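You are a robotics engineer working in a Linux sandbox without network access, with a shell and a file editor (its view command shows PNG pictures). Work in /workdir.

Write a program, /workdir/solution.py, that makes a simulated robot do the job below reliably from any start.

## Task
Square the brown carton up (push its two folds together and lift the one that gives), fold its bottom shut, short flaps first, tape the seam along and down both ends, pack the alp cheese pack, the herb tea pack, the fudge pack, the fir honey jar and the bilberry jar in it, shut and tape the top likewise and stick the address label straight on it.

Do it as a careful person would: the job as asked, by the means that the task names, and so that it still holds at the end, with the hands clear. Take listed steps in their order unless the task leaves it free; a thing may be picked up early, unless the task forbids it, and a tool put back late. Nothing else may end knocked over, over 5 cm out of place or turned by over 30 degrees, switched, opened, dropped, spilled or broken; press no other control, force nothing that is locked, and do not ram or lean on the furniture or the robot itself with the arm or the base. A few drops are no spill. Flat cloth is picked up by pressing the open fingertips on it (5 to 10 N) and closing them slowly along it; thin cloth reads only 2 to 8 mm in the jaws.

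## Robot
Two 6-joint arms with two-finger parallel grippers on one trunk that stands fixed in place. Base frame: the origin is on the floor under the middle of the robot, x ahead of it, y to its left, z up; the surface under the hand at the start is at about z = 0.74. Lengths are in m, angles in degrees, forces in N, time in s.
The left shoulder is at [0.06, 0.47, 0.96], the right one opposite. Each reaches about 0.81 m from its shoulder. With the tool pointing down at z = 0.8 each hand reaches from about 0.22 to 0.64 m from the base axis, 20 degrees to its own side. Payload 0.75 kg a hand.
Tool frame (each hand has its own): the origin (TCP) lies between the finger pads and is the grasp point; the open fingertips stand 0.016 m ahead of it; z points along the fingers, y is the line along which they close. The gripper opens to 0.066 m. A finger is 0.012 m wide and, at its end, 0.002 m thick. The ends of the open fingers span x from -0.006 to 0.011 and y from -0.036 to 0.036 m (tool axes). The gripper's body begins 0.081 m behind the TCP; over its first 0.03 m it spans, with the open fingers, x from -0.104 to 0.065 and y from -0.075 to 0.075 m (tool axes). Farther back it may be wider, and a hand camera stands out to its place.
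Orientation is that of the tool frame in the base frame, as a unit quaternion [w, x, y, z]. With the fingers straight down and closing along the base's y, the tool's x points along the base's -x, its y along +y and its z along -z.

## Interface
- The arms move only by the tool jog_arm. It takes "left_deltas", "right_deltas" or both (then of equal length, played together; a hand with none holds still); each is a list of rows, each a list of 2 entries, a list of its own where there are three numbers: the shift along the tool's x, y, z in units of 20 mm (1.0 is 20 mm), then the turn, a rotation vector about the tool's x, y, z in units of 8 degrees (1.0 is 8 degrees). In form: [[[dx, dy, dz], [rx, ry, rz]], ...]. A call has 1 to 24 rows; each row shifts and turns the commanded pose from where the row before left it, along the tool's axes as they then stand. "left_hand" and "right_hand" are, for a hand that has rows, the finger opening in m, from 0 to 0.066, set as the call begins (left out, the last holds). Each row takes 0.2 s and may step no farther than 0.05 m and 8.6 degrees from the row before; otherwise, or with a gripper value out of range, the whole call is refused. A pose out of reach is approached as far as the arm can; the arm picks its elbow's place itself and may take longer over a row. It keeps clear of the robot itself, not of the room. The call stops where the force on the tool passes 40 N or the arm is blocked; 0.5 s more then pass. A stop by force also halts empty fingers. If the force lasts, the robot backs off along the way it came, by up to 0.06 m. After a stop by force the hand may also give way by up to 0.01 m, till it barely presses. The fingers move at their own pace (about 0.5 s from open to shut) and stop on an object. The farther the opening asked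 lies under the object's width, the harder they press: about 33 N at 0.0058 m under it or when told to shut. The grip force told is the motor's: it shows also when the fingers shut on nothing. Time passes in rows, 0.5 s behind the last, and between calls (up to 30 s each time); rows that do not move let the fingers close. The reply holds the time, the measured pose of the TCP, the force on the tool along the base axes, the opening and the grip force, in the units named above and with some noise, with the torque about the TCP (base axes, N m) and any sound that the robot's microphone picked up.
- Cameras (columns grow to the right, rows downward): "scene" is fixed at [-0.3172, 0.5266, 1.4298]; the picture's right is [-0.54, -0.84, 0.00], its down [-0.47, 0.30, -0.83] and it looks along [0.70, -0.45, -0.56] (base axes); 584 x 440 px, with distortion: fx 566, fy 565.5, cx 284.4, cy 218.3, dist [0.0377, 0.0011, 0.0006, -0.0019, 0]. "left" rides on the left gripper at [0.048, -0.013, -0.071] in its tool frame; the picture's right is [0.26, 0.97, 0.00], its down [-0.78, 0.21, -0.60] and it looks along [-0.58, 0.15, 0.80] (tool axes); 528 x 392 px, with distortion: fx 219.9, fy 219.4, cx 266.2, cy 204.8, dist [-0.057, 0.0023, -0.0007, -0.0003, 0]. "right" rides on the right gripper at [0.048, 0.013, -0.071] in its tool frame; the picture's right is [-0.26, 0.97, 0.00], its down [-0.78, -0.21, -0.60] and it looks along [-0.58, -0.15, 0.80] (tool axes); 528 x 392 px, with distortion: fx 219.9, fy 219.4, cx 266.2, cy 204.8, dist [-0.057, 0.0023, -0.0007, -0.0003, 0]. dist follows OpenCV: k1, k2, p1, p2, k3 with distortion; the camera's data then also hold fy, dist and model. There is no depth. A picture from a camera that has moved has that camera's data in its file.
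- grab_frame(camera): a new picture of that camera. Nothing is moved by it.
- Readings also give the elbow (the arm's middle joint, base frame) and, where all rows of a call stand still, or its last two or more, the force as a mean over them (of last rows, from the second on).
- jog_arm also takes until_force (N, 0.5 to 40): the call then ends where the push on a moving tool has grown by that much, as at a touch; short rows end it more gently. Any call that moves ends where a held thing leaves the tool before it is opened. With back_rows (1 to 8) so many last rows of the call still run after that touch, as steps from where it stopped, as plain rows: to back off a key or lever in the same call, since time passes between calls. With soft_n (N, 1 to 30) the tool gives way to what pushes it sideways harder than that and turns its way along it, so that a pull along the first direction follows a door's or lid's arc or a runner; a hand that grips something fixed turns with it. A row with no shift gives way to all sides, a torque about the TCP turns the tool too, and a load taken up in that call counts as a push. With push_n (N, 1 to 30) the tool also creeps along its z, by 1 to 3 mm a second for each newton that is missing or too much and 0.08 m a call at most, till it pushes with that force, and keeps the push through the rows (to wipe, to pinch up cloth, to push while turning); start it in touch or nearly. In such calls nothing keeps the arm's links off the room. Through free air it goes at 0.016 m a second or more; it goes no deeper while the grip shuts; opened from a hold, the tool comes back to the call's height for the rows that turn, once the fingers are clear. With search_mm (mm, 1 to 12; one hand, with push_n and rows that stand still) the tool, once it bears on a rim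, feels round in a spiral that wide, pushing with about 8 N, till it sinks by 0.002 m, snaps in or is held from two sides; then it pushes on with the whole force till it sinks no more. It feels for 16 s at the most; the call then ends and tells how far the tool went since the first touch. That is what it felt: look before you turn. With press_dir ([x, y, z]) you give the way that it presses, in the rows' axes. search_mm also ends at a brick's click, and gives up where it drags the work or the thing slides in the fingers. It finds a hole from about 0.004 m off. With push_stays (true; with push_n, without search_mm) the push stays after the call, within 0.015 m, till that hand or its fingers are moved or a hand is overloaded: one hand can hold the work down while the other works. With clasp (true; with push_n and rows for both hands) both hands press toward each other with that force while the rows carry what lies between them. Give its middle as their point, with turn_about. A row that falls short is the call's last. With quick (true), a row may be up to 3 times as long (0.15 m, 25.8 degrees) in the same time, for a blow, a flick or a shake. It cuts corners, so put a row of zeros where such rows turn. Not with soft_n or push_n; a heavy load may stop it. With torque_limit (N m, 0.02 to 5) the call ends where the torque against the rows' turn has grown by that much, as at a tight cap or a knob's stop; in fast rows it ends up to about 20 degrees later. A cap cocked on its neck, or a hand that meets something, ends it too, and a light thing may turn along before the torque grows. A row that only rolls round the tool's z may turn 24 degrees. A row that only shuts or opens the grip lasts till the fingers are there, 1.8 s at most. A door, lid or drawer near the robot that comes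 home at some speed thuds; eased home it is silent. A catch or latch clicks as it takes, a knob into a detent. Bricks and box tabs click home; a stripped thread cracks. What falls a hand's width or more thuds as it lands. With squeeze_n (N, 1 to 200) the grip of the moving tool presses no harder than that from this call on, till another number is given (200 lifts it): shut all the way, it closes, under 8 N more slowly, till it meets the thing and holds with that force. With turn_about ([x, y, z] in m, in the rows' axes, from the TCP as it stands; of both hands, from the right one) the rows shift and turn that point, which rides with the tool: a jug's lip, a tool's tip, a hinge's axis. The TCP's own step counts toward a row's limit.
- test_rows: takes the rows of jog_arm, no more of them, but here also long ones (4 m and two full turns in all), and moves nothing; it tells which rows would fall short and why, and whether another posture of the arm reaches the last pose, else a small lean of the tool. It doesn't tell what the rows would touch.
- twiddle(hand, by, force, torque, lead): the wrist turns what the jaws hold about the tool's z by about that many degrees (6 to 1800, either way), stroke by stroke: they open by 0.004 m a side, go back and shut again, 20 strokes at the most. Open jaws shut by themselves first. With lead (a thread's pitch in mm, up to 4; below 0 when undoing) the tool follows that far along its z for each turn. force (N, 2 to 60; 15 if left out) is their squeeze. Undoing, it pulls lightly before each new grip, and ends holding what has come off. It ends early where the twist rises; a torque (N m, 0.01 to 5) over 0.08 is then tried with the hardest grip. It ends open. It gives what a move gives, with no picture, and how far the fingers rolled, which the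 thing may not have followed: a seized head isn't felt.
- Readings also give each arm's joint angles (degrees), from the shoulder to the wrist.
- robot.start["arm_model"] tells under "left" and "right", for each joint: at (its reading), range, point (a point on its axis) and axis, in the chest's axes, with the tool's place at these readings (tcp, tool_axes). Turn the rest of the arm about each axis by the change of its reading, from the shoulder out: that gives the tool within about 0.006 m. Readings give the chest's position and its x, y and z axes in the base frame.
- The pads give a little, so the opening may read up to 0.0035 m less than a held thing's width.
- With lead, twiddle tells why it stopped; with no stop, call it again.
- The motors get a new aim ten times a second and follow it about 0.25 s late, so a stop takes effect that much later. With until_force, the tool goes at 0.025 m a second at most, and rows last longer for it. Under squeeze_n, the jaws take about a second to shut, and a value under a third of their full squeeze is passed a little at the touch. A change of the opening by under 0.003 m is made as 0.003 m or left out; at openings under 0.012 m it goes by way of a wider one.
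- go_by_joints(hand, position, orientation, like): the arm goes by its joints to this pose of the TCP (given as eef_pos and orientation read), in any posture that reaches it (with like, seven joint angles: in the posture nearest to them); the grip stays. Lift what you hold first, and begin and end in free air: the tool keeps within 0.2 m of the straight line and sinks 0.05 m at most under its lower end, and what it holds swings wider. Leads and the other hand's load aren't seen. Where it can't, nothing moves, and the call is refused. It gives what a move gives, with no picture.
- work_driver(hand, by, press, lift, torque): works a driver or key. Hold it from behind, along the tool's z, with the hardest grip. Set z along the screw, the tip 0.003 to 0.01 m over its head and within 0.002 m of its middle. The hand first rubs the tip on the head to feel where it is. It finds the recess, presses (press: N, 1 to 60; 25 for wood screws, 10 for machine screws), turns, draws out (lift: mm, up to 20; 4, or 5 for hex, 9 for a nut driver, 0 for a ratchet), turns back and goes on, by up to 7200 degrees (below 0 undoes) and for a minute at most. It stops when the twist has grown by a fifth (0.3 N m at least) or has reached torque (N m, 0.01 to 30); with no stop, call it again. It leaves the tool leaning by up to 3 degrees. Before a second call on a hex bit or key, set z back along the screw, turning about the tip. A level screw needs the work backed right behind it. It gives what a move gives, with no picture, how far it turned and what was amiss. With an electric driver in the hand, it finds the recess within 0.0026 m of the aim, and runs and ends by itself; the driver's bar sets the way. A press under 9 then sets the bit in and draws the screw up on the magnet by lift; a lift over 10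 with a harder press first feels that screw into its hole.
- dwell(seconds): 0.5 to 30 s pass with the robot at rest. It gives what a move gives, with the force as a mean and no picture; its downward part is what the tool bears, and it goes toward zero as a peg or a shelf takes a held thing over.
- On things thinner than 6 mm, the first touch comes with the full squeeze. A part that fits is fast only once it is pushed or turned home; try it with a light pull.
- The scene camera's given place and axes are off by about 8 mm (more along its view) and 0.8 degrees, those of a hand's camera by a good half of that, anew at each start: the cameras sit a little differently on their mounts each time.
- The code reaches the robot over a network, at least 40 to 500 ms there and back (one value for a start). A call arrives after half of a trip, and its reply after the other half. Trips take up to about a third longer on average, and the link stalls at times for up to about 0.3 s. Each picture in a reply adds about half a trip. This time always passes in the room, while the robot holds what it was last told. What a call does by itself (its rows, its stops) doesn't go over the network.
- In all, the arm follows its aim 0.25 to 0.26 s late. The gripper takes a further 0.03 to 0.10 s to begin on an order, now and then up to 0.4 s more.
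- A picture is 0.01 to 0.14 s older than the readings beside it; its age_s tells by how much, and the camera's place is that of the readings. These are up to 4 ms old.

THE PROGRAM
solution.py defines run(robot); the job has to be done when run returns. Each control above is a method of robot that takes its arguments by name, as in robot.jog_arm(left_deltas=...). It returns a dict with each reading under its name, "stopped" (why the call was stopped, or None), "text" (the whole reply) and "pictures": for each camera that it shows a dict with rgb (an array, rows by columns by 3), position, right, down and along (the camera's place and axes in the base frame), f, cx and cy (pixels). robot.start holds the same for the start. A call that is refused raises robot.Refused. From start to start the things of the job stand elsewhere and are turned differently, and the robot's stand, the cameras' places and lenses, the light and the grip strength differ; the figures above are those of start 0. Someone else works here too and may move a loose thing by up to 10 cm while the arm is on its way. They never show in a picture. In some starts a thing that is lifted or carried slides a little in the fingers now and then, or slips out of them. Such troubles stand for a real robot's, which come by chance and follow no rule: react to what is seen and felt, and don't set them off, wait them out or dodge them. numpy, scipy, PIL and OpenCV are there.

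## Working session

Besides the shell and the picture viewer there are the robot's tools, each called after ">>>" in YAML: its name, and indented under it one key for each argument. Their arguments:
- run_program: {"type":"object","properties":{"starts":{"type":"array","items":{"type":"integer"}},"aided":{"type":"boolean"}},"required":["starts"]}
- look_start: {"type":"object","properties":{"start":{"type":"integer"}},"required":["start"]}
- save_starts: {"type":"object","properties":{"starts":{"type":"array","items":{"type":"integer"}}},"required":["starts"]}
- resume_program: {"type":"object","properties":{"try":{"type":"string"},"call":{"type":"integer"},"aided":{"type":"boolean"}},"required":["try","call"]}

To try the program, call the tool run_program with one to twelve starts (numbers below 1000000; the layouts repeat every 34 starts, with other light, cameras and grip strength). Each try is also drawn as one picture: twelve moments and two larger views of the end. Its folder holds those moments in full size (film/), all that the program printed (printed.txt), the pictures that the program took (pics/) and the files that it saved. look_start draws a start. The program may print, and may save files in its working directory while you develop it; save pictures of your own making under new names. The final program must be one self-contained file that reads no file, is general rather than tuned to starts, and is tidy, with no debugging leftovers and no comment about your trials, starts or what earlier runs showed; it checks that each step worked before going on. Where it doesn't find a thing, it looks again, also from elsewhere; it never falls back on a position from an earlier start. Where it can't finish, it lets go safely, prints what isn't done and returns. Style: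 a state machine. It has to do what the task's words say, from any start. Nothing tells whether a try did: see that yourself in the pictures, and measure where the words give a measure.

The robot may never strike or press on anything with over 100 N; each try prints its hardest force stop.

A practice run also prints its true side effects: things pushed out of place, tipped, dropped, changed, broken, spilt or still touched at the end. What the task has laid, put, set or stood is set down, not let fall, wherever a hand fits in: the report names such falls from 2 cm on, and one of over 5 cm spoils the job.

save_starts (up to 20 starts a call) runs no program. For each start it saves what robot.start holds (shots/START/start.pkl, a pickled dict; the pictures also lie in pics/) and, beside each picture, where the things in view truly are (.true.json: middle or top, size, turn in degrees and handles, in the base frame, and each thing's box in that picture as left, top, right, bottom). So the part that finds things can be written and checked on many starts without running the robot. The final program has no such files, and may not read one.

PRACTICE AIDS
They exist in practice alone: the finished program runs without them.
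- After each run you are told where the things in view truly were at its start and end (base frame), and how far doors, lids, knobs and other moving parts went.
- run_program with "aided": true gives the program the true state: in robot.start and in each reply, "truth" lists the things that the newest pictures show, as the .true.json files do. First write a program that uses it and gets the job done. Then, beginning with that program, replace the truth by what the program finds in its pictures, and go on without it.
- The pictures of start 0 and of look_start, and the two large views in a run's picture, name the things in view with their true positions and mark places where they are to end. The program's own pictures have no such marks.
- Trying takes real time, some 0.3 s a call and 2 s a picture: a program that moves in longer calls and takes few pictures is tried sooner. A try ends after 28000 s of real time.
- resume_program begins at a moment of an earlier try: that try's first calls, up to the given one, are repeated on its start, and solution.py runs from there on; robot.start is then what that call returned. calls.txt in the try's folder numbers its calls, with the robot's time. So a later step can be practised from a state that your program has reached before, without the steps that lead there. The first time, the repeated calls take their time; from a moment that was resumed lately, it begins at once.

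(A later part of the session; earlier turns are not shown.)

```bash
cd /workdir; cat src/p3_things.py src/p4_cell.py
```

```text
# ---------------------------------------------------------------- the things

HALF_LENGTH, HALF_WIDTH, FLAP, BOARD = 0.12175, 0.08675, 0.086, 0.0035
HINGES = vec(0.052, 0.056, 0.052, 0.056)        # from the middle of the walls: end, side, end, side
END, SIDE, TOP = HALF_LENGTH + BOARD / 2, HALF_WIDTH + BOARD / 2, HINGES[1] + BOARD     # the outside, once it is shut


def panels(starts, ends, upper, lower):
    """The outer faces of four walls, anticlockwise round z, then of their upper and their lower flaps."""
    along = ends - starts
    outward = np.cross(unit(along), Z)
    faces = [(starts + BOARD / 2 * outward - HINGES[:, None] * Z, along, 2 * HINGES[:, None] * Z)]
    for up, angles in (Z, upper[:, None]), (-Z, lower[:, None]):
        normal = cos(angles) * outward + sin(angles) * up
        faces.append((starts + 0.003 * unit(along) + HINGES[:, None] * up + BOARD / 2 * normal,
                      along - 0.006 * unit(along), FLAP * (cos(angles) * up - sin(angles) * outward)))
    return np.concatenate([np.stack(face, 1) for face in faces])


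@dataclass
class Carton:
    """The opened carton. Its frame lies in the middle of the walls, with x along the seam and z out of one end.

    The flaps at that end, folded in by the angles in upper, are those at +x, +y, -x and -y.
    """
    frame: np.ndarray
    shear: float = 90.0
    upper: np.ndarray = field(default_factory=lambda: np.zeros(4))
    lower: np.ndarray = field(default_factory=lambda: np.zeros(4))

    @property
    def corners(self):
        return vec((1,), (1,), (-1,), (-1,)) * HALF_LENGTH * X + vec((-1,), (1,), (1,), (-1,)) * HALF_WIDTH * heading(self.shear)

    @property
    def shape(self):
        return placed(self.frame, panels(self.corners, np.roll(self.corners, -1, 0), self.upper, self.lower))

    @property
    def blocks(self):
        half = vec(HALF_LENGTH + HALF_WIDTH * abs(cos(self.shear)), HALF_WIDTH, HINGES[1]) + BOARD / 2
        return [Block(self.frame, half)] + self.panel_blocks[4:]

    @property
    def panel_blocks(self):
        return [Block(pose(corner + (a + b) / 2, axes_from(np.cross(a, b), b)),
                      vec(np.linalg.norm(a), np.linalg.norm(b), BOARD) / 2) for corner, a, b in self.shape]

    def outward(self, flap):
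        return self.frame[:3, :3] @ heading(90 * flap)

    def normal(self, flap, angle):
        """Straight out of the outer face of one of the upper flaps, when that is folded by an angle."""
        return cos(angle) * self.outward(flap) + sin(angle) * self.frame[:3, 2]

    def on_flap(self, flap, angle, radius, along=0.0, off=0.0):
        """A point over a flap's middle plane: radius from its crease, along the crease (x or y) and off the plane."""
        hinge = heading(90 * flap) * (HALF_LENGTH, HALF_WIDTH, 0) + HINGES[flap] * Z + along * (X if flap % 2 else Y)
        return carry(self.frame, hinge) + radius * self.normal(flap, angle + 90) + off * self.normal(flap, angle)

    def sought(self, views):
        """The carton shifted and turned to where its outline best shows in some views."""
        patch = vec(*itertools.product(*[np.arange(-2, 3) * 0.016] * 2, [0]))
        best, most = self, -np.inf
        for x, y, turn in itertools.product((-0.08, 0, 0.08), (-0.08, 0, 0.08), range(-40, 41, 8)):
            frame = pose(self.frame[:3, 3] + (x, y, 0), spin(Z, turn) @ self.frame[:3, :3])
            scores = outline_score(views, "card", replace(self, frame=frame).shape, patch)
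            if scores.max() > most:
                best, most = replace(self, frame=shifted(frame, patch[scores.argmax()])), scores.max()
        return best

    def flap_angle(self, views, flap, angles):
        """The least of some angles at which the pictures show a sharp edge along the rim of an upper flap."""
        scores = []
        for angle in angles:
            shape = replace(self, upper=np.where(np.arange(4) == flap, angle, self.upper)).shape
            marks = faces, places, _ = rim_marks(shape, 0.006)
            marks = [part[(faces == 4 + flap) & (places[:, 2] > 0.3)] for part in marks]
            steps = np.concatenate([brightness_steps(view, shape, marks) for view in views])
            scores.append(np.minimum(steps / 0.2, 1).sum() / (len(steps) + 15))
        return angles[np.argmax(np.array(scores) >= 0.9 * max(scores))]

    def found(self, views, hiders, shift, turn, shear, flaps):
        """The carton as it shows in some views, given how far each of its measures may be off, and the fit."""
        def model(values):
            rise = self.frame[2, 1] * HALF_WIDTH * (sin(self.shear + values[3]) - sin(self.shear))
            frame = pose(self.frame[:3, 3] + (*values[:2], rise), spin(Z, values[2]) @ self.frame[:3, :3])
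            return Carton(frame, self.shear + values[3], self.upper + values[4:], self.lower)

        spread = np.maximum(np.r_[shift, shift, turn, shear, np.zeros(4) + flaps], 1e-4)
        result = fit(views, lambda values: model(values).shape, "card", np.zeros(8), spread,
                     max(2 * shift, 0.02), 0.008, hiders, creases=True)
        return model(result.values), result


# The carton's axes when it lies with its bottom toward the robot.
LYING = np.column_stack([-Y, Z, -X])
FOLD = 0.205                # from the middle of the flat carton to either fold
FLAT = placed(pose(axes=LYING), panels(
    vec((0.035, 0.0022, 0), (0.205, 0.0123, 0), (-0.035, 0.0118, 0), (-0.205, 0.0018, 0)),
    vec((0.205, 0.0082, 0), (-0.035, 0.0123, 0), (-0.205, 0.0058, 0), (0.035, 0.0018, 0)), np.zeros(4), np.zeros(4)))


def lying(place, shear):
    return on_table(*place) @ pose((BOARD / 2 + HALF_WIDTH * sin(shear)) * Z, LYING)


def calibrate(views, cameras, guess):
    """Finds the flat carton, and with it the errors of the arms' readings and of the cameras' places."""
    def share(camera, values):
        first = 3 + 12 * cameras.index(camera)
        return values[first:first + 6], values[first + 6:first + 12]

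    spread = [0.03, 0.03, 5]
    for camera in cameras:
        spread += [3] * 6 + [0.003] * 3 + [0.4] * 3 if camera.arm else [1e-3] * 6 + [0.006] * 3 + [0.6] * 3
    result = fit(views, lambda values: placed(on_table(*values[:3]), FLAT), "card",
                 np.r_[guess, np.zeros(12 * len(cameras))], spread, reach=0.06,
                 place=lambda view, values: view.frame(*share(view.camera, values)))
    for camera in cameras:
        offsets, camera.correction = share(camera, result.values)
        if camera.arm:
            camera.arm.offsets = offsets
    return result



@dataclass(eq=False)
class Thing:
    """Something that stands on the table: how it looks, how big it is and where it was last seen."""
    name: str
    colour: str
    face: np.ndarray        # the level part of it that has this colour
    shape: np.ndarray
    low: np.ndarray         # two corners of a cuboid round it
    high: np.ndarray
    yaws: range
    outline: str = "anything"
    parts: tuple = ()       # smaller cuboids that fit it better
    squeeze: float = 15.0   # how hard it may be gripped
    place: np.ndarray = None

    @property
    def frame(self):
        return on_table(*self.place)

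    @property
    def block(self):
        return Block.spanning(self.low, self.high, self.frame)

    @property
    def blocks(self):
        return [Block.spanning(low, high, self.frame) for low, high in self.parts] or [self.block]

    def moved(self, move):
        """Its place after a shift, and a turn about its middle."""
        middle = (self.low + self.high) / 2
        return self.place + move + (spin(Z, self.place[2]) - spin(Z, self.place[2] + move[2])) @ middle

    def find(self, views, region, hiders=()):
        """Looks for the thing over some cells of the grid and keeps its place. Tells whether it was found."""
        best = 0.35
        for _ in range(3):
            *guess, score = spot(views, self.colour, self.outline, self.face, self.yaws, 0.015, region)
            if score < 0.15 or best > 0.55:
                break
            result = fit(views, lambda values: placed(on_table(*values), self.shape), self.outline, guess,
                         (0.015, 0.015, 15 if len(self.yaws) > 1 else 1e-3), 0.012, 0.005, hiders)
            if result.support > best:
                best, self.place, self.last = result.support, result.values, (score, result.support)
            region = region & ~near(vec(*guess), 0.04)
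        return best > 0.35


def pack(name, colour, length, width, height):
    low, high = vec(-length / 2, -width / 2, 0), vec(length / 2, width / 2, height)
    return Thing(name, colour, plate(low, high), cuboid(low, high), low, high, range(-90, 90, 10), squeeze=5.5)


def jar(name, colour):
    return Thing(name, colour, disc(0, 0, 0.049, 0.025), cylinder(0.0255, 0.004, 0.049),
                 vec(-0.026, -0.026, 0), vec(0.026, 0.026, 0.049), range(1))


def goods():
    return [pack("alp cheese pack", "yellow", 0.085, 0.052, 0.042), pack("herb tea pack", "green", 0.09, 0.05, 0.045),
            pack("fudge pack", "red", 0.08, 0.048, 0.032), jar("fir honey jar", "yellow"), jar("bilberry jar", "white")]


# The tape gun's frame has its origin on the side plate at the nose, z along the roller and x from the handle to the nose.
ROLL, ROLLER, ROLLER_RADIUS = vec(-0.112, 0.061, 0), vec(-0.006, 0.001, 0.029), 0.012
GUN = np.concatenate([
    cuboid((-0.294, 0.0235, 0.012), (-0.165, 0.0445, 0.046)),
    placed(pose(ROLL), cylinder(0.0545, 0.004, 0.054)), placed(pose(ROLL), disc(0, 0, 0.004, 0.0545)),
    placed(pose(ROLLER), cylinder(ROLLER_RADIUS, -0.026, 0.027)), disc(*ROLLER[:2], 0.002, ROLLER_RADIUS),
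    [((-0.06, 0.075, 0.005), (0.043, -0.08, 0), (0, 0, 0.048)),                 # the tape on its way to the roller
     ((-0.186, 0.075, 0.002), (0.106, 0, 0), (0, -0.058, 0)),                   # the side plate
     ((-0.003, 0.01, 0.002), (-0.077, 0.065, 0), (-0.1, 0, 0)),
     ((-0.186, 0.017, 0.002), (0.18, -0.02, 0), (0, 0.013, 0))]])
GUN_PARTS = (((-0.296, 0.022, 0), (-0.165, 0.047, 0.047)), ((-0.167, 0.01, 0), (-0.057, 0.095, 0.058)),
             ((-0.146, 0.005, 0), (-0.078, 0.116, 0.058)), ((-0.08, -0.015, 0), (0.015, 0.045, 0.058)))


def tape_gun():
    face = np.concatenate([plate((-0.294, 0.023), (-0.165, 0.045, 0.05)), disc(*ROLL[:2], 0.05, 0.048)])
    return Thing("tape gun", "red", face, GUN, vec(-0.296, -0.015, 0), vec(0.015, 0.117, 0.058), range(-60, 61, 4),
                 parts=GUN_PARTS)


# The label's frame has x along the label, from its free end toward the feeder's back.
FEEDER = 0.075
LABEL = plate((-0.057, -0.038), (0.057, 0.038, 0))


def address_label():
    face = placed(pose(FEEDER * Z), LABEL)
    return Thing("address label", "white", face, face, vec(-0.035, -0.062, 0), vec(0.087, 0.062, FEEDER),
                 range(-60, 61, 6), "white")


def near(point, radius):
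    """The cells of the grid round a point."""
    return np.linalg.norm(GRID[..., :2] - point[:2], axis=-1) < radius


def table_edge(views):
    """How far ahead the table begins."""
    table = plan_view(views, "table", TABLE)[:, np.abs(GRID[0, :, 1]) < 0.55] > 0.5
    return np.percentile(GRID[np.argmax(table[:, table.any(0)], 0), 0, 0], 25)


def leaflet_block(views, beyond):
    """The room that the leaflet takes up at the back of the table, found from the white along its foot."""
    white = (plan_view(views, "white", TABLE + 0.005) > 0.5) & (GRID[..., 0] > beyond) & (np.abs(GRID[..., 1]) < 0.45)
    cells = GRID[cv2.morphologyEx(white.astype(np.uint8), cv2.MORPH_OPEN, np.ones((1, 17))) > 0]
    foot = cells[:, 0].min() if len(cells) else GRID[-1, 0, 0]
    return Block.spanning((0, -0.36, -0.1), (0.2, 0.36, 0.31), pose((foot - 0.01, 0, TABLE), spin(Y, 22)))


# ---------------------------------------------------------------- the workplace

# Joint angles from which either hand's camera looks over its half of the table.
SURVEY = vec((90, 14, 128, -104, 63, -80), (81, -3, 118, -69, 50, -117), (73, 2, 128, -50, 52, 11),
             (70, 0, 114, -16, 56, 21), (15, 0, 106, 6, 97, 0), (11, 2, 107, -22, 80, -89),
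             (25, 38, 62, 15, 105, -79), (38, 29, 54, 31, 87, 115), (14, 25, 84, 57, 78, 101),
             (8, 25, 107, 83, 65, 94), (0, 19, 83, 33, 86, 72))
UNSEEN = [Block.spanning((-1, -1, 0), (1, 1, 0.85)), Block.spanning((0.57, -0.35, 0), (1, 0.35, 0.95)),
          Block.spanning((0.63, -0.35, 0), (1, 0.35, 1.07))]
RESTING = vec(15, -15, 110, 0, 85, 15)


class Cell:
    """The robot and what it knows about the things on its table."""

    def __init__(self, robot):
        self.robot = robot
        self.body = Body(robot)
        self.left, self.right = self.arms = self.body.arms
        self.cameras = {name: Camera(name, arm) for name, arm in
                        (("left", self.left), ("right", self.right), ("scene", None))}
        self.goods, self.gun, self.label = goods(), tape_gun(), address_label()
        self.loose = []             # the things that stand on the table
        self.fixed = UNSEEN
        self.edge = self.flat = self.carton = None
        self.held = None            # the tape gun's frame in that of the right hand, while that holds it

    def blocks(self, *but, carton=True):
        """What the arms have to keep clear of."""
        things = [block for thing in self.loose if thing not in but for block in thing.blocks]
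        if carton and self.carton:
            things += self.carton.blocks
        elif carton and self.flat is not None:
            things.append(Block.spanning((-0.142, -0.205, 0), (0.142, 0.205, 0.013), on_table(*self.flat)))
        return self.fixed + things

    def hiders(self, *but):
        shapes = [placed(thing.frame, cuboid(thing.low, thing.high) if thing is self.label else thing.shape)
                  for thing in self.loose if thing not in but]
        if self.held is not None and self.gun not in but:
            shapes.append(placed(self.right.where @ self.held, GUN))
        return np.concatenate(shapes) if shapes else ()

    def travel(self, goals, gaps=None):
        self.body.travel(goals, self.blocks(), gaps)

    def snap(self, *names):
        gaps = [self.body.opening(arm) for arm in self.arms]
        return [View(self.cameras[name], self.robot.grab_frame(camera=name)["pictures"][name], self.arms, gaps)
                for name in names]

    def rate(self, arm, ways, blocks, gap=None, touching=True, other=None):
        """For ways (lists of tool poses): a cost that grows as reach or room run short, and their joint angles."""
        ways = np.asarray(ways)
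        q, margins = arm.joints(ways.reshape(-1, 4, 4))
        q, margins = q.reshape(len(ways), -1, 6), margins.reshape(len(ways), -1).min(1)
        swing = np.abs(np.diff(q, axis=1, prepend=q[:, :1])).max((1, 2))
        fine = (margins > 0) & (swing < 60)
        room = np.full(len(ways), -1.0)
        if fine.any():
            room[fine] = arm.clearance(q[fine].reshape(-1, 6), blocks, other, gap, touching).reshape(fine.sum(), -1).min(1)
        costs = np.maximum(1 - margins / 12, 0) ** 2 + 2 * np.maximum(1 - room / 0.016, 0) ** 2
        return np.where(fine & (room > -0.004), costs, np.inf), q

    def ranked(self, arm, way, options, blocks, dislike=lambda *option: 0, **conditions):
        """The options for which the arm can follow way(*option), the easiest first: cost, option, joint angles."""
        options = list(options)
        costs, q = self.rate(arm, [way(*option) for option in options], blocks, **conditions)
        costs += [dislike(*option) for option in options] + 0.3 * np.linalg.norm((q[:, 0] - arm.aim) * JOINT_LEVER, axis=1)
        if not np.isfinite(costs.min()):
            raise Trouble(f"the {arm.name} arm has no way to get there")
        return [(costs[k], options[k], q[k]) for k in np.argsort(costs) if np.isfinite(costs[k])]

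    def choose(self, *arguments, **conditions):
        return self.ranked(*arguments, **conditions)[0][1]

    def choose_pair(self, lefts, rights, gaps, dislike=lambda left, right: 0):
        """Of the ranked options of both arms, the easiest two with which they keep clear of each other."""
        pairs = sorted(((a[0] + b[0] + dislike(a[1], b[1]), a, b) for a in lefts[:150] for b in rights[:300]),
                       key=lambda pair: pair[0])
        best, least = None, np.inf
        for cost, left, right in pairs[:4000]:
            if cost > least:
                break
            apart = self.left.apart(left[2], self.right.balls(right[2], gaps[1]), gaps[0]).min()
            cost += 3 * max(1 - apart / 0.03, 0) ** 2
            if apart > 0.005 and cost < least:
                best, least = {self.left: left[1], self.right: right[1]}, cost
        if not best:
            raise Trouble("the hands would be in each other's way")
        say(best.values(), round(least, 2))
        return best

    def vantage(self, arm, point, distance, azimuths, elevations=(40, 50, 60), other=None):
        """A tool pose from which the hand's camera sees a point, clear of its own fingers."""
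        eye, sight = vec(0.048, 0.013 * arm.mirror, -0.071), axes_from(vec(-0.25, -0.065 * arm.mirror, 0.97), Y)

        def way(toward, elevation, roll, farther):
            ray = -cos(elevation) * heading(toward) - sin(elevation) * Z
            axes = axes_from(ray, heading(toward + 90)) @ spin(Z, roll) @ sight.T
            return [pose(point - distance * farther * ray - axes @ eye, axes)]

        options = itertools.product(azimuths, elevations, range(0, 360, 45), (1, 1.2))
        return way(*self.choose(arm, way, options, self.blocks(), lambda *option: option[3] / 2,
                                gap=OPEN, touching=False, other=other))[0]

    def look(self, point, distance, azimuths, **options):
        """Pictures of a point from the scene camera and from the hands given, each from one of its azimuths."""
        goals, other = {}, None
        for arm in self.arms:
            if arm not in azimuths:
                other = arm.balls(arm.aim)
        for arm, choices in azimuths.items():
            goals[arm] = self.vantage(arm, point, distance, choices, other=other, **options)
            other = arm.balls(arm.joints(goals[arm])[0], OPEN)
        self.travel(goals, {arm: OPEN for arm in goals})
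        return self.snap(*(arm.name for arm in goals), "scene")

    def look_round(self, point, distance=0.33):
        sides = {self.left: range(60, 141, 20), self.right: range(-140, -59, 20)}
        return self.look(point, distance, {arm: sides[arm] for arm in self.arms if not len(arm.load)})

    def survey(self):
        """Looks over the whole table, learns the errors of arms and cameras, and finds everything."""
        views = []
        for k, q in enumerate(SURVEY):
            self.travel({arm: q for arm in self.arms}, {arm: OPEN for arm in self.arms})
            views += self.snap("left", "right", *["scene"] * (k == 5))
        for camera in self.cameras.values():
            balance(camera, views)
        *guess, score = spot(views, "card", "card", FLAT, range(-50, 51, 5), 0.03)
        result = calibrate(views, list(self.cameras.values()), guess)
        if score < 0.3 or result.support < 0.4:
            raise Trouble("the flat carton was not found")
        for arm in self.arms:
            arm.aim = arm.read + arm.offsets
        self.flat, self.edge = result.values[:3], table_edge(views)
        leaflet = leaflet_block(views, self.flat[0] + 0.1)
        self.loose = []
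        for thing in self.goods + [self.gun, self.label]:
            free = (GRID[..., 0] > self.edge) & (leaflet.distance(GRID + TABLE * Z) > 0.01)
            for block in self.blocks()[len(self.fixed):]:
                free &= block.distance(GRID + (TABLE + 0.005) * Z) > 0.012
            side = np.sign(GRID[..., 1] - self.flat[1]) == (-1 if thing is self.gun or thing is self.label else 1)
            if not (thing.find(views, free & side) or thing.find(views, free)):
                raise Trouble(f"the {thing.name} was not found")
            self.loose.append(thing)
        self.fixed = [leaflet]

    def find_lying(self):
        """Finds the carton as it lies on one of its walls, flat or opened by any angle."""
        centre = self.carton.frame[:3, 3] if self.carton else on_table(*self.flat)[:3, 3]
        views, best = self.look_round(centre, 0.36), 0.42
        for shear in ([self.carton.shear] if self.carton else []) + [0, 20, 45, 70]:
            if shear:
                guess = Carton(lying((*centre[:2], self.flat[2]), shear), shear).sought(views)
                carton, result = guess.found(views, self.hiders(), 0.015, 6, 8, 1)
                carton, result = carton.found(views, self.hiders(), 0.008, 3, 4, 1)
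                middle = carry(carton.frame, (FOLD - 0.12 - HALF_WIDTH * cos(carton.shear)) * X)
                flat = vec(*middle[:2], azimuth(-carton.frame[:3, 2]))
            else:
                *guess, _ = spot(views, "card", "card", FLAT, self.flat[2] + np.arange(-40, 41, 5), 0.03, near(centre, 0.25))
                result = fit(views, lambda values: placed(on_table(*values), FLAT), "card", guess, (0.02, 0.02, 5), 0.025,
                             hiders=self.hiders())
                carton, flat = None, result.values
                say('flat', flat, round(result.support, 2))
            if result.support > best:
                best, self.carton, self.flat = result.support, carton, flat
            if best > 0.6:
                break
        if best == 0.42:
            raise Trouble("the carton was not found")

    def find_carton(self, views, shift=0.015, turn=6, shear=3, flaps=3):
        """Brings what is known of the opened carton up to date, given how far it may be off."""
        fits = [self.carton.found(views, self.hiders(), shift, turn, shear, flaps)]
        for wide in True, False:
            carton, result = max(fits, key=lambda pair: pair[1].support)
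            if result.support < 0.65:
                fits.append((self.carton.sought(views) if wide else carton).found(views, self.hiders(), 0.015, 6, shear, flaps))
        carton, result = max(fits, key=lambda pair: pair[1].support)
        if result.support < 0.42:
            raise Trouble("the carton does not show where it should be")
        self.carton = carton

    def inspect(self, shift=0.012, flaps=6, search=()):
        """Looks at the standing carton from both sides. The short flaps are sought among the angles in search."""
        views = self.look_round(self.carton.frame[:3, 3] + 0.04 * Z)
        self.find_carton(views, shift, 400 * shift, 4, flaps)
        if len(search):
            self.carton.upper[::2] = [self.carton.flap_angle(views, flap, search) for flap in (0, 2)]
            say('short flaps', self.carton.upper)
        return views

    def confirm(self, name, shape, colour, *but):
        """Checks, from where the hands are, that a thing still is where it was seen."""
        result = fit(self.snap("left", "right", "scene"), lambda values: placed(pose((*values, 0)), shape), colour,
                     (0, 0), (0.003, 0.003), 0.012, hiders=self.hiders(*but))
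        say('confirm', name, result.values, round(result.support, 2), result.marks)
        if result.marks > 20 and result.support < 0.3:
            raise Trouble(f"the {name} has been moved")

    def find_thing(self, thing, distance=0.22, arm=None):
        """Takes a close look at a thing, and a wider one if it has been moved."""
        arm = arm or (self.left if thing.place[1] > 0 else self.right)
        for radius, farther in (0.02, 1), (0.14, 1.5), (0.3, 1.7):
            centre = thing.block.frame[:3, 3]
            toward = azimuth(arm.shoulder - centre)
            views = self.look(centre, distance * farther, {arm: toward + vec(-40, 0, 40)}, elevations=(65, 80))
            if farther > 1:
                views += self.look(centre, distance * farther, {arm: toward + vec(-100, 100)})
            region = near(thing.place, radius) & (GRID[..., 0] > self.edge)
            for other in self.loose:
                if other is not thing and other.colour == thing.colour:
                    region &= other.block.distance(GRID + (TABLE + 0.01) * Z) > 0
            if thing.find(views[:1] if farther == 1 else views, region, self.hiders(thing)):
                return self.find_thing(thing, distance, arm) if farther > 1 else None
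        raise Trouble(f"the {thing.name} was not found")

    def confirm_carton(self):
        self.confirm("carton", self.carton.shape if self.carton else placed(on_table(*self.flat), FLAT), "card")

    def confirm_thing(self, thing):
        self.confirm(thing.name, placed(thing.frame, thing.shape), thing.outline, thing)

    def approach(self, goals, gaps, backs, check=None, step=0.015):
        """Travels to points short of the goals by the given shifts, makes a last check, then goes straight in."""
        self.travel({arm: shifted(goal, backs[arm]) for arm, goal in goals.items()}, gaps)
        if check:
            check()
        self.body.trim(*goals, tolerance=0.003)
        self.body.move(goals, step=step)
```

```bash
cd /workdir; cat src/p5_setup.py
```

```text
# ---------------------------------------------------------------- setting the carton up

PLATE = 0.18                # how far the robot's base plate reaches over the table
STANDING, SITTING = HINGES[1] + FLAP, 0.058     # the height of the carton's middle, on open flaps and on shut ones
BOTTOM_PLACE, TOP_PLACE = vec(0.355, -0.05, 153), vec(0.35, 0.01, 155)
ROLLS = (0, 180)
LEG = 0.06                  # how far the tape runs down either end
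WALL = END + ROLLER_RADIUS  # where the roller runs along an end
GUN_WEIGHT = 5
GUN_DROOP = 48              # the gun turns in the jaws by its own weight, till its handle meets the palm
GUN_BALLS = vec((0, 0, 0.014, 0.016), (0, 0, 0.044, 0.016), (-0.03, 0.015, 0.029, 0.033), (-0.065, 0.03, 0.029, 0.033),
                *[(*(ROLL + 0.025 * heading(a))[:2], 0.029, 0.037) for a in (0, 90, 180, 270)],
                (-0.17, 0.035, 0.015, 0.02), (-0.17, 0.06, 0.015, 0.02))


def left_fold(flat, shear):
    """Where the left fold is pushed to as the walls rise, which keeps the right one within reach."""
    return FOLD - np.interp(shear, (54, 64, 84), (0, 0.25, 1)) * np.clip(flat[1, 3] + 0.095, 0, 0.095)


def left_at_fold(flat, shear, fold, along, lean, swing, roll):
    """The shut hand's fingertips push the left fold, and the wall just above it once that is steep."""
    axes = leaning(np.interp(shear, (30, 70), (lean, 42)), 90 + swing) @ spin(Z, roll)
    up = np.interp(shear, (42, 54, 74), (0, 0.007, 0.012))
    return flat @ at_tip(vec(along, fold + 0.002 + 0.4 * up - up * cos(shear), up), axes)


def right_at_fold(flat, shear, fold, along, swing, late_swing, roll):
    """The open hand's outer finger bears on the right fold, in the notch that opens between its two walls."""
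    axes = leaning(np.interp(shear, (20, 75), (15, 38)), np.interp(shear, (30, 90), (swing, late_swing)) - 90)
    edge = vec(along, fold - 0.24 - 0.17 * cos(shear), 0.004 + 0.17 * sin(shear))
    return flat @ at_tip(edge + OPEN / 2 * axes[:, 1] * np.sign(axes[2, 1]), axes @ spin(Z, roll))


def fold_ways(flat):
    """For either hand: its way while the carton is squared as a function of its options, those, and its opening."""
    stages = [(shear, left_fold(flat, shear)) for shear in (2, 30, 54, 64, 84, 110, 137)]
    return [(lambda *option: [left_at_fold(flat, *stage, *option) for stage in [(2, FOLD + 0.008)] + stages[:-2]],
             list(itertools.product((0, -0.025, 0.025), (35, 26, 18), (0, -20, 20), ROLLS)), 0),
            (lambda *option: [right_at_fold(flat, *stage, *option) for stage in [(0, FOLD - 0.008)] + stages],
             list(itertools.product((0, -0.018, 0.018), (0, -15, 15, -28), (0, -20), ROLLS)), OPEN)]


def outline(low, high, frame):
    """Points round the foot of a cuboid."""
    sides = np.linspace(vec(*low[:2]), vec(*high[:2]), 15)
    points = [(x, y) for x in sides[:, 0] for y in sides[[0, -1], 1]] + [(x, y) for x in sides[[0, -1], 0] for y in sides[:, 1]]
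    return carry(frame, np.c_[points, np.full(len(points), 0.005)])


def flat_outline(place):
    return outline((-STANDING, -FOLD), (STANDING, FOLD), on_table(*place))


def room(points, blocks):
    return min(block.distance(points).min() for block in blocks)


def effort(move):
    """The trouble of moving a thing over the table."""
    return 0.5 * move.any() + 8 * np.linalg.norm(move * (1, 1, 0.003))


def gun_grip(place, roll=180):
    return on_table(*place) @ pose((-0.196, 0.0345, 0.025), spin(Z, roll) @ DOWN)


def gun_in_hand(droop=GUN_DROOP, shift=(0, 0, 0)):
    grip = np.linalg.inv(on_table(0, 0, 0)) @ gun_grip((0, 0, 0))
    return pose(vec(0.002, 0, 0.006) + shift, spin(Y, -droop)) @ np.linalg.inv(grip)


def roller_at(along, up, tilt):
    """The gun's frame in the carton's, with its roller over the seam, up above the top, and its handle tilted ahead."""
    return pose((along, 0, TOP + up), spin(Y, tilt) @ np.column_stack([-Z, -X, Y])) @ pose(-ROLLER)


def footprint(frame):
    return outline((-END, -SIDE), (END, SIDE), on_table(*frame[:2, 3], azimuth(frame[:3, 0])))


class SetUp(Cell):
    """The steps that turn the flat carton into a box that stands with its bottom up."""

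    gun_home = None         # where the tape gun is to be put back
    upright = False         # whether the carton has been turned over onto its taped bottom

    def squaring_cost(self, arm, place, blocks):
        way, options, gap = fold_ways(on_table(*place))[self.arms.index(arm)]
        return self.rate(arm, [way(*option) for option in options], blocks, gap=gap)[0].min()

    def squaring_place(self):
        """The nearest place for the flat carton at which it can be squared, once the tape gun is out of the way."""
        raised = vec(*itertools.product((-STANDING, STANDING), (-0.19, 0.23), (0.09,)))
        blocks, but_gun = self.blocks(carton=False), self.blocks(self.gun, carton=False)
        moves = vec(*itertools.product(np.arange(-6, 15, 2) / 100, np.arange(-4, 5) / 100, range(-32, 33, 8)))
        best, least, wanted = self.flat, np.inf, min(room(flat_outline(self.flat), blocks) - 0.002, 0.004)
        for move in sorted(moves, key=effort):
            place = self.flat + move
            corners = carry(on_table(*place), raised)
            if effort(move) > least:
                break
            if (corners[:, 0].min() > PLATE + 0.012 and place[0] > self.edge + 0.06 and abs(place[2]) < 32
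                    and room(corners, self.fixed) > 0.005
                    and all(room(flat_outline(self.flat + share * move), but_gun) > wanted for share in (1, 0.5))):
                cost = (effort(move) + 30 * max(wanted - room(flat_outline(place), blocks), 0)
                        + sum(self.squaring_cost(arm, place, but_gun) for arm in self.arms))
                if cost < least:
                    best, least = place, cost
        return best

    def gun_place(self, flat):
        """The nearest place for the tape gun at which it leaves room to square the carton."""
        others = self.blocks(self.gun)
        moves = vec(*itertools.product(np.arange(-8, 9, 2) / 100, np.arange(-8, 1) / 100, range(-24, 25, 8)))
        free = self.squaring_cost(self.right, flat, self.blocks(self.gun, carton=False))
        best, least = self.gun.place, np.inf
        for move in sorted(moves, key=effort):
            if effort(move) > least:
                break
            gun = replace(self.gun, place=self.gun.moved(move))
            foot = placed(gun.frame, GUN)[:, 0] * (1, 1, 0) + (TABLE + 0.005) * Z
            if move.any() and (room(np.vstack([foot, carry(gun.frame, [0.015 * X])]), others) < 0.012
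                               or foot[:, 0].min() < max(PLATE + 0.01, self.edge - 0.03)
                               or room(flat_outline(flat), gun.blocks) < 0.01):
                continue
            cost = effort(move) + self.squaring_cost(self.right, flat, gun.blocks + others[:-1]) - free
            if cost < least and self.in_reach(gun.place):
                best, least = gun.place, cost
        return best

    def in_reach(self, gun_place):
        """Whether the wrist turns far enough to take the tape gun there as it is held for taping."""
        q, margin = self.right.joints(gun_grip(gun_place))
        return margin > 3 and q[5] < 0

    def take_gun(self, roll):
        gun = self.gun
        self.find_thing(gun, 0.26, self.right)
        self.approach({self.right: gun_grip(gun.place, roll)}, {self.right: 0.055}, {self.right: 0.09 * Z},
                      lambda: self.confirm_thing(gun))
        self.body.grip(self.right, 0, squeeze_n=200)
        if not self.holds_gun():
            raise Trouble("the tape gun's handle is not in the hand")

    def holds_gun(self):
        return 0.013 < self.body.opening(self.right) < 0.027

    def leave_gun(self):
        self.body.grip(self.right, 0.055)
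        self.body.move({self.right: shifted(self.right.target, 0.09 * Z)})

    def drag_flat(self, place):
        """Presses the open fingertips on the flat carton and draws it to a place."""
        starts, ends = {}, {}
        for arm in self.arms:
            def way(along, across, roll):
                hand = at_tip(vec(along, -across * arm.mirror, 0.017), spin(Z, roll) @ DOWN)
                return [on_table(*at) @ hand for at in (self.flat, place + 0.12 * (place - self.flat))]

            options = itertools.product((0.02, -0.03, -0.09), (0.11, 0.15), (0, -60 * arm.mirror))
            starts[arm], ends[arm] = way(*self.choose(arm, way, options, self.blocks(carton=False),
                                                      lambda along, *_: 3 * abs(along), gap=0.04))
        self.approach(starts, {arm: 0.04 for arm in self.arms}, {arm: 0.05 * Z for arm in self.arms}, self.confirm_carton)
        gone = self.body.feel({arm: -Z for arm in self.arms}, 0.02)
        self.body.stay(*self.arms, push={arm: -10 * Z for arm in self.arms})
        self.body.move({arm: shifted(ends[arm], gone[arm]) for arm in self.arms}, step=0.006, turn=1.5)
        self.body.move({arm: shifted(arm.where, 0.05 * Z) for arm in self.arms}, push={arm: 0 * Z for arm in self.arms})
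        self.flat = place

    def make_room(self):
        """Shifts the tape gun and the flat carton where they would be in the way of squaring."""
        if self.gun_home is None:
            self.gun_home = next((place for place in (self.gun.moved(vec(0, 0, -turn)) for turn in range(0, 25, 2))
                                  if self.in_reach(place)), self.gun.place)
        place = self.squaring_place()
        aside = self.gun_place(place)
        if (aside != self.gun.place).any():
            self.take_gun(0)
            self.body.move({self.right: gun_grip(aside, 0)}, step=0.008, turn=2.5)
            self.gun.place = aside
            self.leave_gun()
            self.find_thing(self.gun, 0.26, self.right)
        for _ in range(2):
            if np.any(np.abs(place - self.flat) > (0.009, 0.009, 4)):
                self.drag_flat(place)
                self.find_lying()

    def square(self):
        """Pushes the folds together and lifts the right one till the walls stand, then sets their creases."""
        body, left, right = self.body, self.left, self.right
        self.find_lying()
        opened = self.carton.shear if self.carton else 2
        if opened > 72:
            return
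        flat, blocks, options = on_table(*self.flat), self.blocks(carton=False), {}
        for arm, (way, choices, gap) in zip(self.arms, fold_ways(flat)):
            liked = np.r_[options.get(left, choices[0])[0], choices[0][1:3]]
            options[arm] = self.choose(arm, way, choices, blocks,
                                       lambda *option: np.abs(option[:3] - liked) @ (12, 0.01, 0.005), gap=gap)
        inward = {arm: arm.mirror * flat[:3, 1] for arm in self.arms}
        errors = {arm: 0 * Z for arm in self.arms}
        say(options.values())

        def hands(shear, out=0.0, up=(0, 0)):
            fold = FOLD + left_fold(flat, shear) - left_fold(flat, opened)
            return {arm: shifted(way(flat, shear, fold, *options[arm]), errors[arm] - out * inward[arm] + lift * Z)
                    for arm, way, lift in zip(self.arms, (left_at_fold, right_at_fold), up)}

        def squeeze(force, shear=0):
            return {left: (force + 2 * (shear > 54)) * inward[left] - 2 * Z,
                    right: force * (cos(0.41 * shear) * inward[right] - sin(0.41 * shear) * Z)}

        def touch(higher):
            body.move(hands(opened, 0.008, (0, higher)), step=0.004, rest=2, push=squeeze(0))
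            body.trim(right)
            body.move(hands(opened, 0, (0, higher)), rows=4, rest=2, push=squeeze(7 if opened < 15 else 3, opened))
            ahead = {arm: (arm.where - arm.target)[:3, 3] @ inward[arm] for arm in self.arms}
            say('ahead', *ahead.values(), right.tip)
            if sum(ahead.values()) > 0.01:
                return False
            for arm in self.arms:
                errors[arm] += np.clip(ahead[arm], -0.008, 0.008) * inward[arm]
            return True

        def gives(higher):
            if not touch(higher):
                return False
            body.move(hands(opened, 0, (0, higher + 0.01)), step=0.004, push=squeeze(9))
            body.stay(left, right, rows=2, rest=2, push=squeeze(14))
            for shear, force in (15, 12), (30, 8):
                body.move(hands(shear), step=0.012, rest=2, push=squeeze(force, shear))
            lag = sum((arm.target - arm.where)[:3, 3] @ inward[arm] for arm in self.arms)
            say('lag', round(lag, 4), wall())
            if lag < -0.014:
                raise Trouble("a finger slipped off its fold")
            if lag > 0.007:
                body.move(hands(opened), step=0.012, push=squeeze(5))
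                body.move(hands(opened, 0.008), rows=3, push=squeeze(0))
            return lag <= 0.007

        starts = hands(opened, 0.008, (0.003, -0.007 if opened == 2 else 0))
        self.approach(starts, {left: 0, right: OPEN}, {arm: -0.07 * starts[arm][:3, 2] for arm in self.arms},
                      self.confirm_carton, 0.012)
        if opened == 2:
            for arm, gone in body.feel({left: -Z, right: -Z}, 0.016).items():
                errors[arm] += gone + 0.003 * Z
            say('table', *errors.values())
            if max(errors[left][2], errors[right][2]) > 0.0055:
                raise Trouble("a finger came down on the carton")
        if opened >= 15:
            touch(0)
        elif not any(gives(higher) for higher in (-0.002, -0.005, 0, -0.003)):
            raise Trouble("the folds do not give")
        for shear, force in (42, 6), (54, 4), (64, 4), (74, 3), (84, 3):
            if shear > opened:
                body.move(hands(shear), step=0.012, rest=0, push=squeeze(force, shear))
        body.stay(left, right, rows=3, push={left: 0 * Z, right: inward[right] - 6 * Z})
        body.move({left: shifted(left.target, 0.05 * Z - 0.03 * inward[left])})
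        centre = carry(flat, (FOLD - 0.12 + left_fold(flat, 90) - left_fold(flat, opened)) * Y)
        self.carton = Carton(lying((*centre[:2], self.flat[2]), 90))
        self.travel({left: RESTING})
        self.bend_walls(lambda shear: hands(shear)[right], 84, 137, 24)

    def bend_walls(self, hand, start, extreme, hold):
        """Leads the top corner on past square and keeps it there for some rows, while the creases take a set."""
        self.body.move({self.right: [hand(shear) for shear in np.linspace(start, extreme, 5)[1:]]}, step=0.012,
                       rest=hold, push={self.right: -6 * Z})
        back = [shifted(hand(90 + share * (extreme - 90)), up * Z)
                for share, up in ((0.68, 0.001), (0.35, 0.003), (0.05, 0.012), (-0.15, 0.04))]
        self.body.move({self.right: back}, step=0.015, push={self.right: 0 * Z})

    def true_up(self):
        """Bends the walls again, one way or the other, till they stand square by themselves."""
        right = self.right
        for hold in 40, 80, 0:
            self.find_lying()
            opened, flat = self.carton.shear if self.carton else 0, on_table(*self.flat)
            if opened < 72:
                return "square"
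            if abs(opened - 92) < (3.5 if hold else 6):
                return
            if not hold:
                raise Trouble("the walls do not stay square")
            extreme = 137 if opened < 90 else 50

            def hand(shear, *option):
                return right_at_fold(flat, shear, FOLD + 0.008, *option) @ pose(-0.003 * Z)

            option = self.choose(right, lambda *option: [hand(shear, *option) for shear in np.linspace(opened, extreme, 4)],
                                 fold_ways(flat)[1][1], self.blocks(carton=False), lambda along, *_: 20 * abs(along), gap=OPEN)
            self.travel({self.left: RESTING})
            self.approach({right: shifted(hand(opened, *option), 0.005 * Z)}, {right: OPEN}, {right: 0.04 * Z}, self.confirm_carton)
            self.body.move({right: hand(opened, *option)}, rows=4, push={right: -6 * Z})
            self.bend_walls(lambda shear: hand(shear, *option), opened, extreme, hold)
            self.carton.shear = 90

    def taping_costs(self, frames):
        """How hard it is for the right arm to tape a carton in each of some frames."""
        stages = [(-WALL - 0.04, -0.02, 0), (-WALL, -LEG, -3), (0, 0.012, 15), (WALL, 0, 63), (WALL, -LEG, 63),
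                  (WALL + 0.04, -0.01, 40), (WALL + 0.02, 0.05, 25)]
        guns = np.array(frames)[:, None] @ np.array([roller_at(*stage) for stage in stages])
        margins = self.right.joints((guns @ np.linalg.inv(gun_in_hand())).reshape(-1, 4, 4))[1].reshape(len(guns), -1).min(1)
        balls = GUN_BALLS[:, :3] @ np.swapaxes(guns[..., :3, :3], -1, -2) + guns[..., None, :3, 3]
        clear = np.min([(block.distance(balls) - GUN_BALLS[:, 3]).min((1, 2))
                        for block in self.blocks(self.gun, carton=False) + ROBOT_BLOCKS], 0)
        return np.maximum(1 - margins / 10, 0) ** 2 + np.maximum(1 - clear / 0.015, 0) ** 2

    def work_place(self):
        """The frame in which the carton is to stand: near the middle, clear of everything and easy to tape."""
        wanted, height = (TOP_PLACE, SITTING) if self.upright else (BOTTOM_PLACE, STANDING)
        blocks = self.blocks(self.gun, carton=False) + self.gun.blocks
        if self.upright:
            blocks += replace(self.gun, place=self.gun_home).blocks
        places = vec(*itertools.product(np.arange(33, 44) / 100, np.arange(-10, 9) / 100, range(140, 165, 5)))
        frames = [on_table(*place) @ pose(height * Z) for place in places]
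        crowding = [max(1 - room(footprint(frame), blocks) / 0.035, 0) for frame in frames]
        return frames[np.argmin(self.taping_costs(frames) + np.square(crowding) + 60 * np.maximum(self.edge + 0.08 - places[:, 0], 0)
                                + np.linalg.norm((places - wanted) * (6, 4, 0.015), axis=1))]

    def carry_carton(self, frames):
        """Takes the carton by its flap at +y, leads it through some frames and sets it down in the last of them."""
        body, left = self.body, self.left

        def way(slant, along, roll):
            grip = pose((along, HALF_WIDTH, HINGES[1] + 0.072), spin(Y, slant) @ axes_from(-Z, Y) @ spin(Z, roll))
            return [frames[0] @ grip @ pose(-0.05 * Z)] + [frame @ grip for frame in frames]

        self.travel({self.right: RESTING})
        options = itertools.product(range(-48, 49, 12), (0,), ROLLS)
        poses = way(*self.choose(left, way, options, self.blocks(carton=False), lambda slant, *_: abs(slant) / 100,
                                 gap=0.04, other=self.right.balls(RESTING)))
        self.approach({left: poses[1]}, {left: 0.04}, {left: (poses[0] - poses[1])[:3, 3]}, self.confirm_carton)
        body.grip(left, 0, squeeze_n=200)
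        if not 0.0005 < body.opening(left) < 0.006:
            raise Trouble("the flap is not in the hand")
        body.move({left: poses[2:4]}, step=0.015, turn=4, rest=0, push={left: 1.5 * Z})
        body.move({left: poses[4:-1]}, step=0.015, turn=4, rest=3)
        body.move({left: shifted(poses[-1], 0.003 * Z)}, step=0.006, rest=2, push={left: 0 * Z})
        body.grip(left, 0.03)
        body.move({left: shifted(left.target @ pose(-0.06 * Z), 0.02 * Z)}, step=0.015)

    def stand_up(self):
        """Takes the lying carton by its uppermost bottom flap and stands it on its other end."""
        start, goal = self.carton.frame, self.work_place()
        yaw, turn = azimuth(-start[:3, 2]), azimuth(-goal[:3, 1]) - azimuth(-start[:3, 2])
        stages = [(0, 0, 0, 0), (15, 0.1, 0, 0.01), (28, 0.2, 0.07, 0.02), (40, 0.3, 0.15, 0.03), (53, 0.42, 0.3, 0.04),
                  (65, 0.55, 0.45, 0.05), (85, 0.8, 0.8, 0.045), (90, 1, 1, 0.035), (90, 1, 1, 0)]
        self.carry_carton([pose((*(start[:2, 3] + moved * (goal - start)[:2, 3]),
                                 TABLE + lift + STANDING * sin(pitch) + (HALF_WIDTH + BOARD / 2) * cos(pitch)),
                                spin(Z, yaw + turned * turn) @ spin(Y, pitch) @ LYING)
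                           for pitch, moved, turned, lift in stages])
        self.carton = Carton(goal, self.carton.shear)
```

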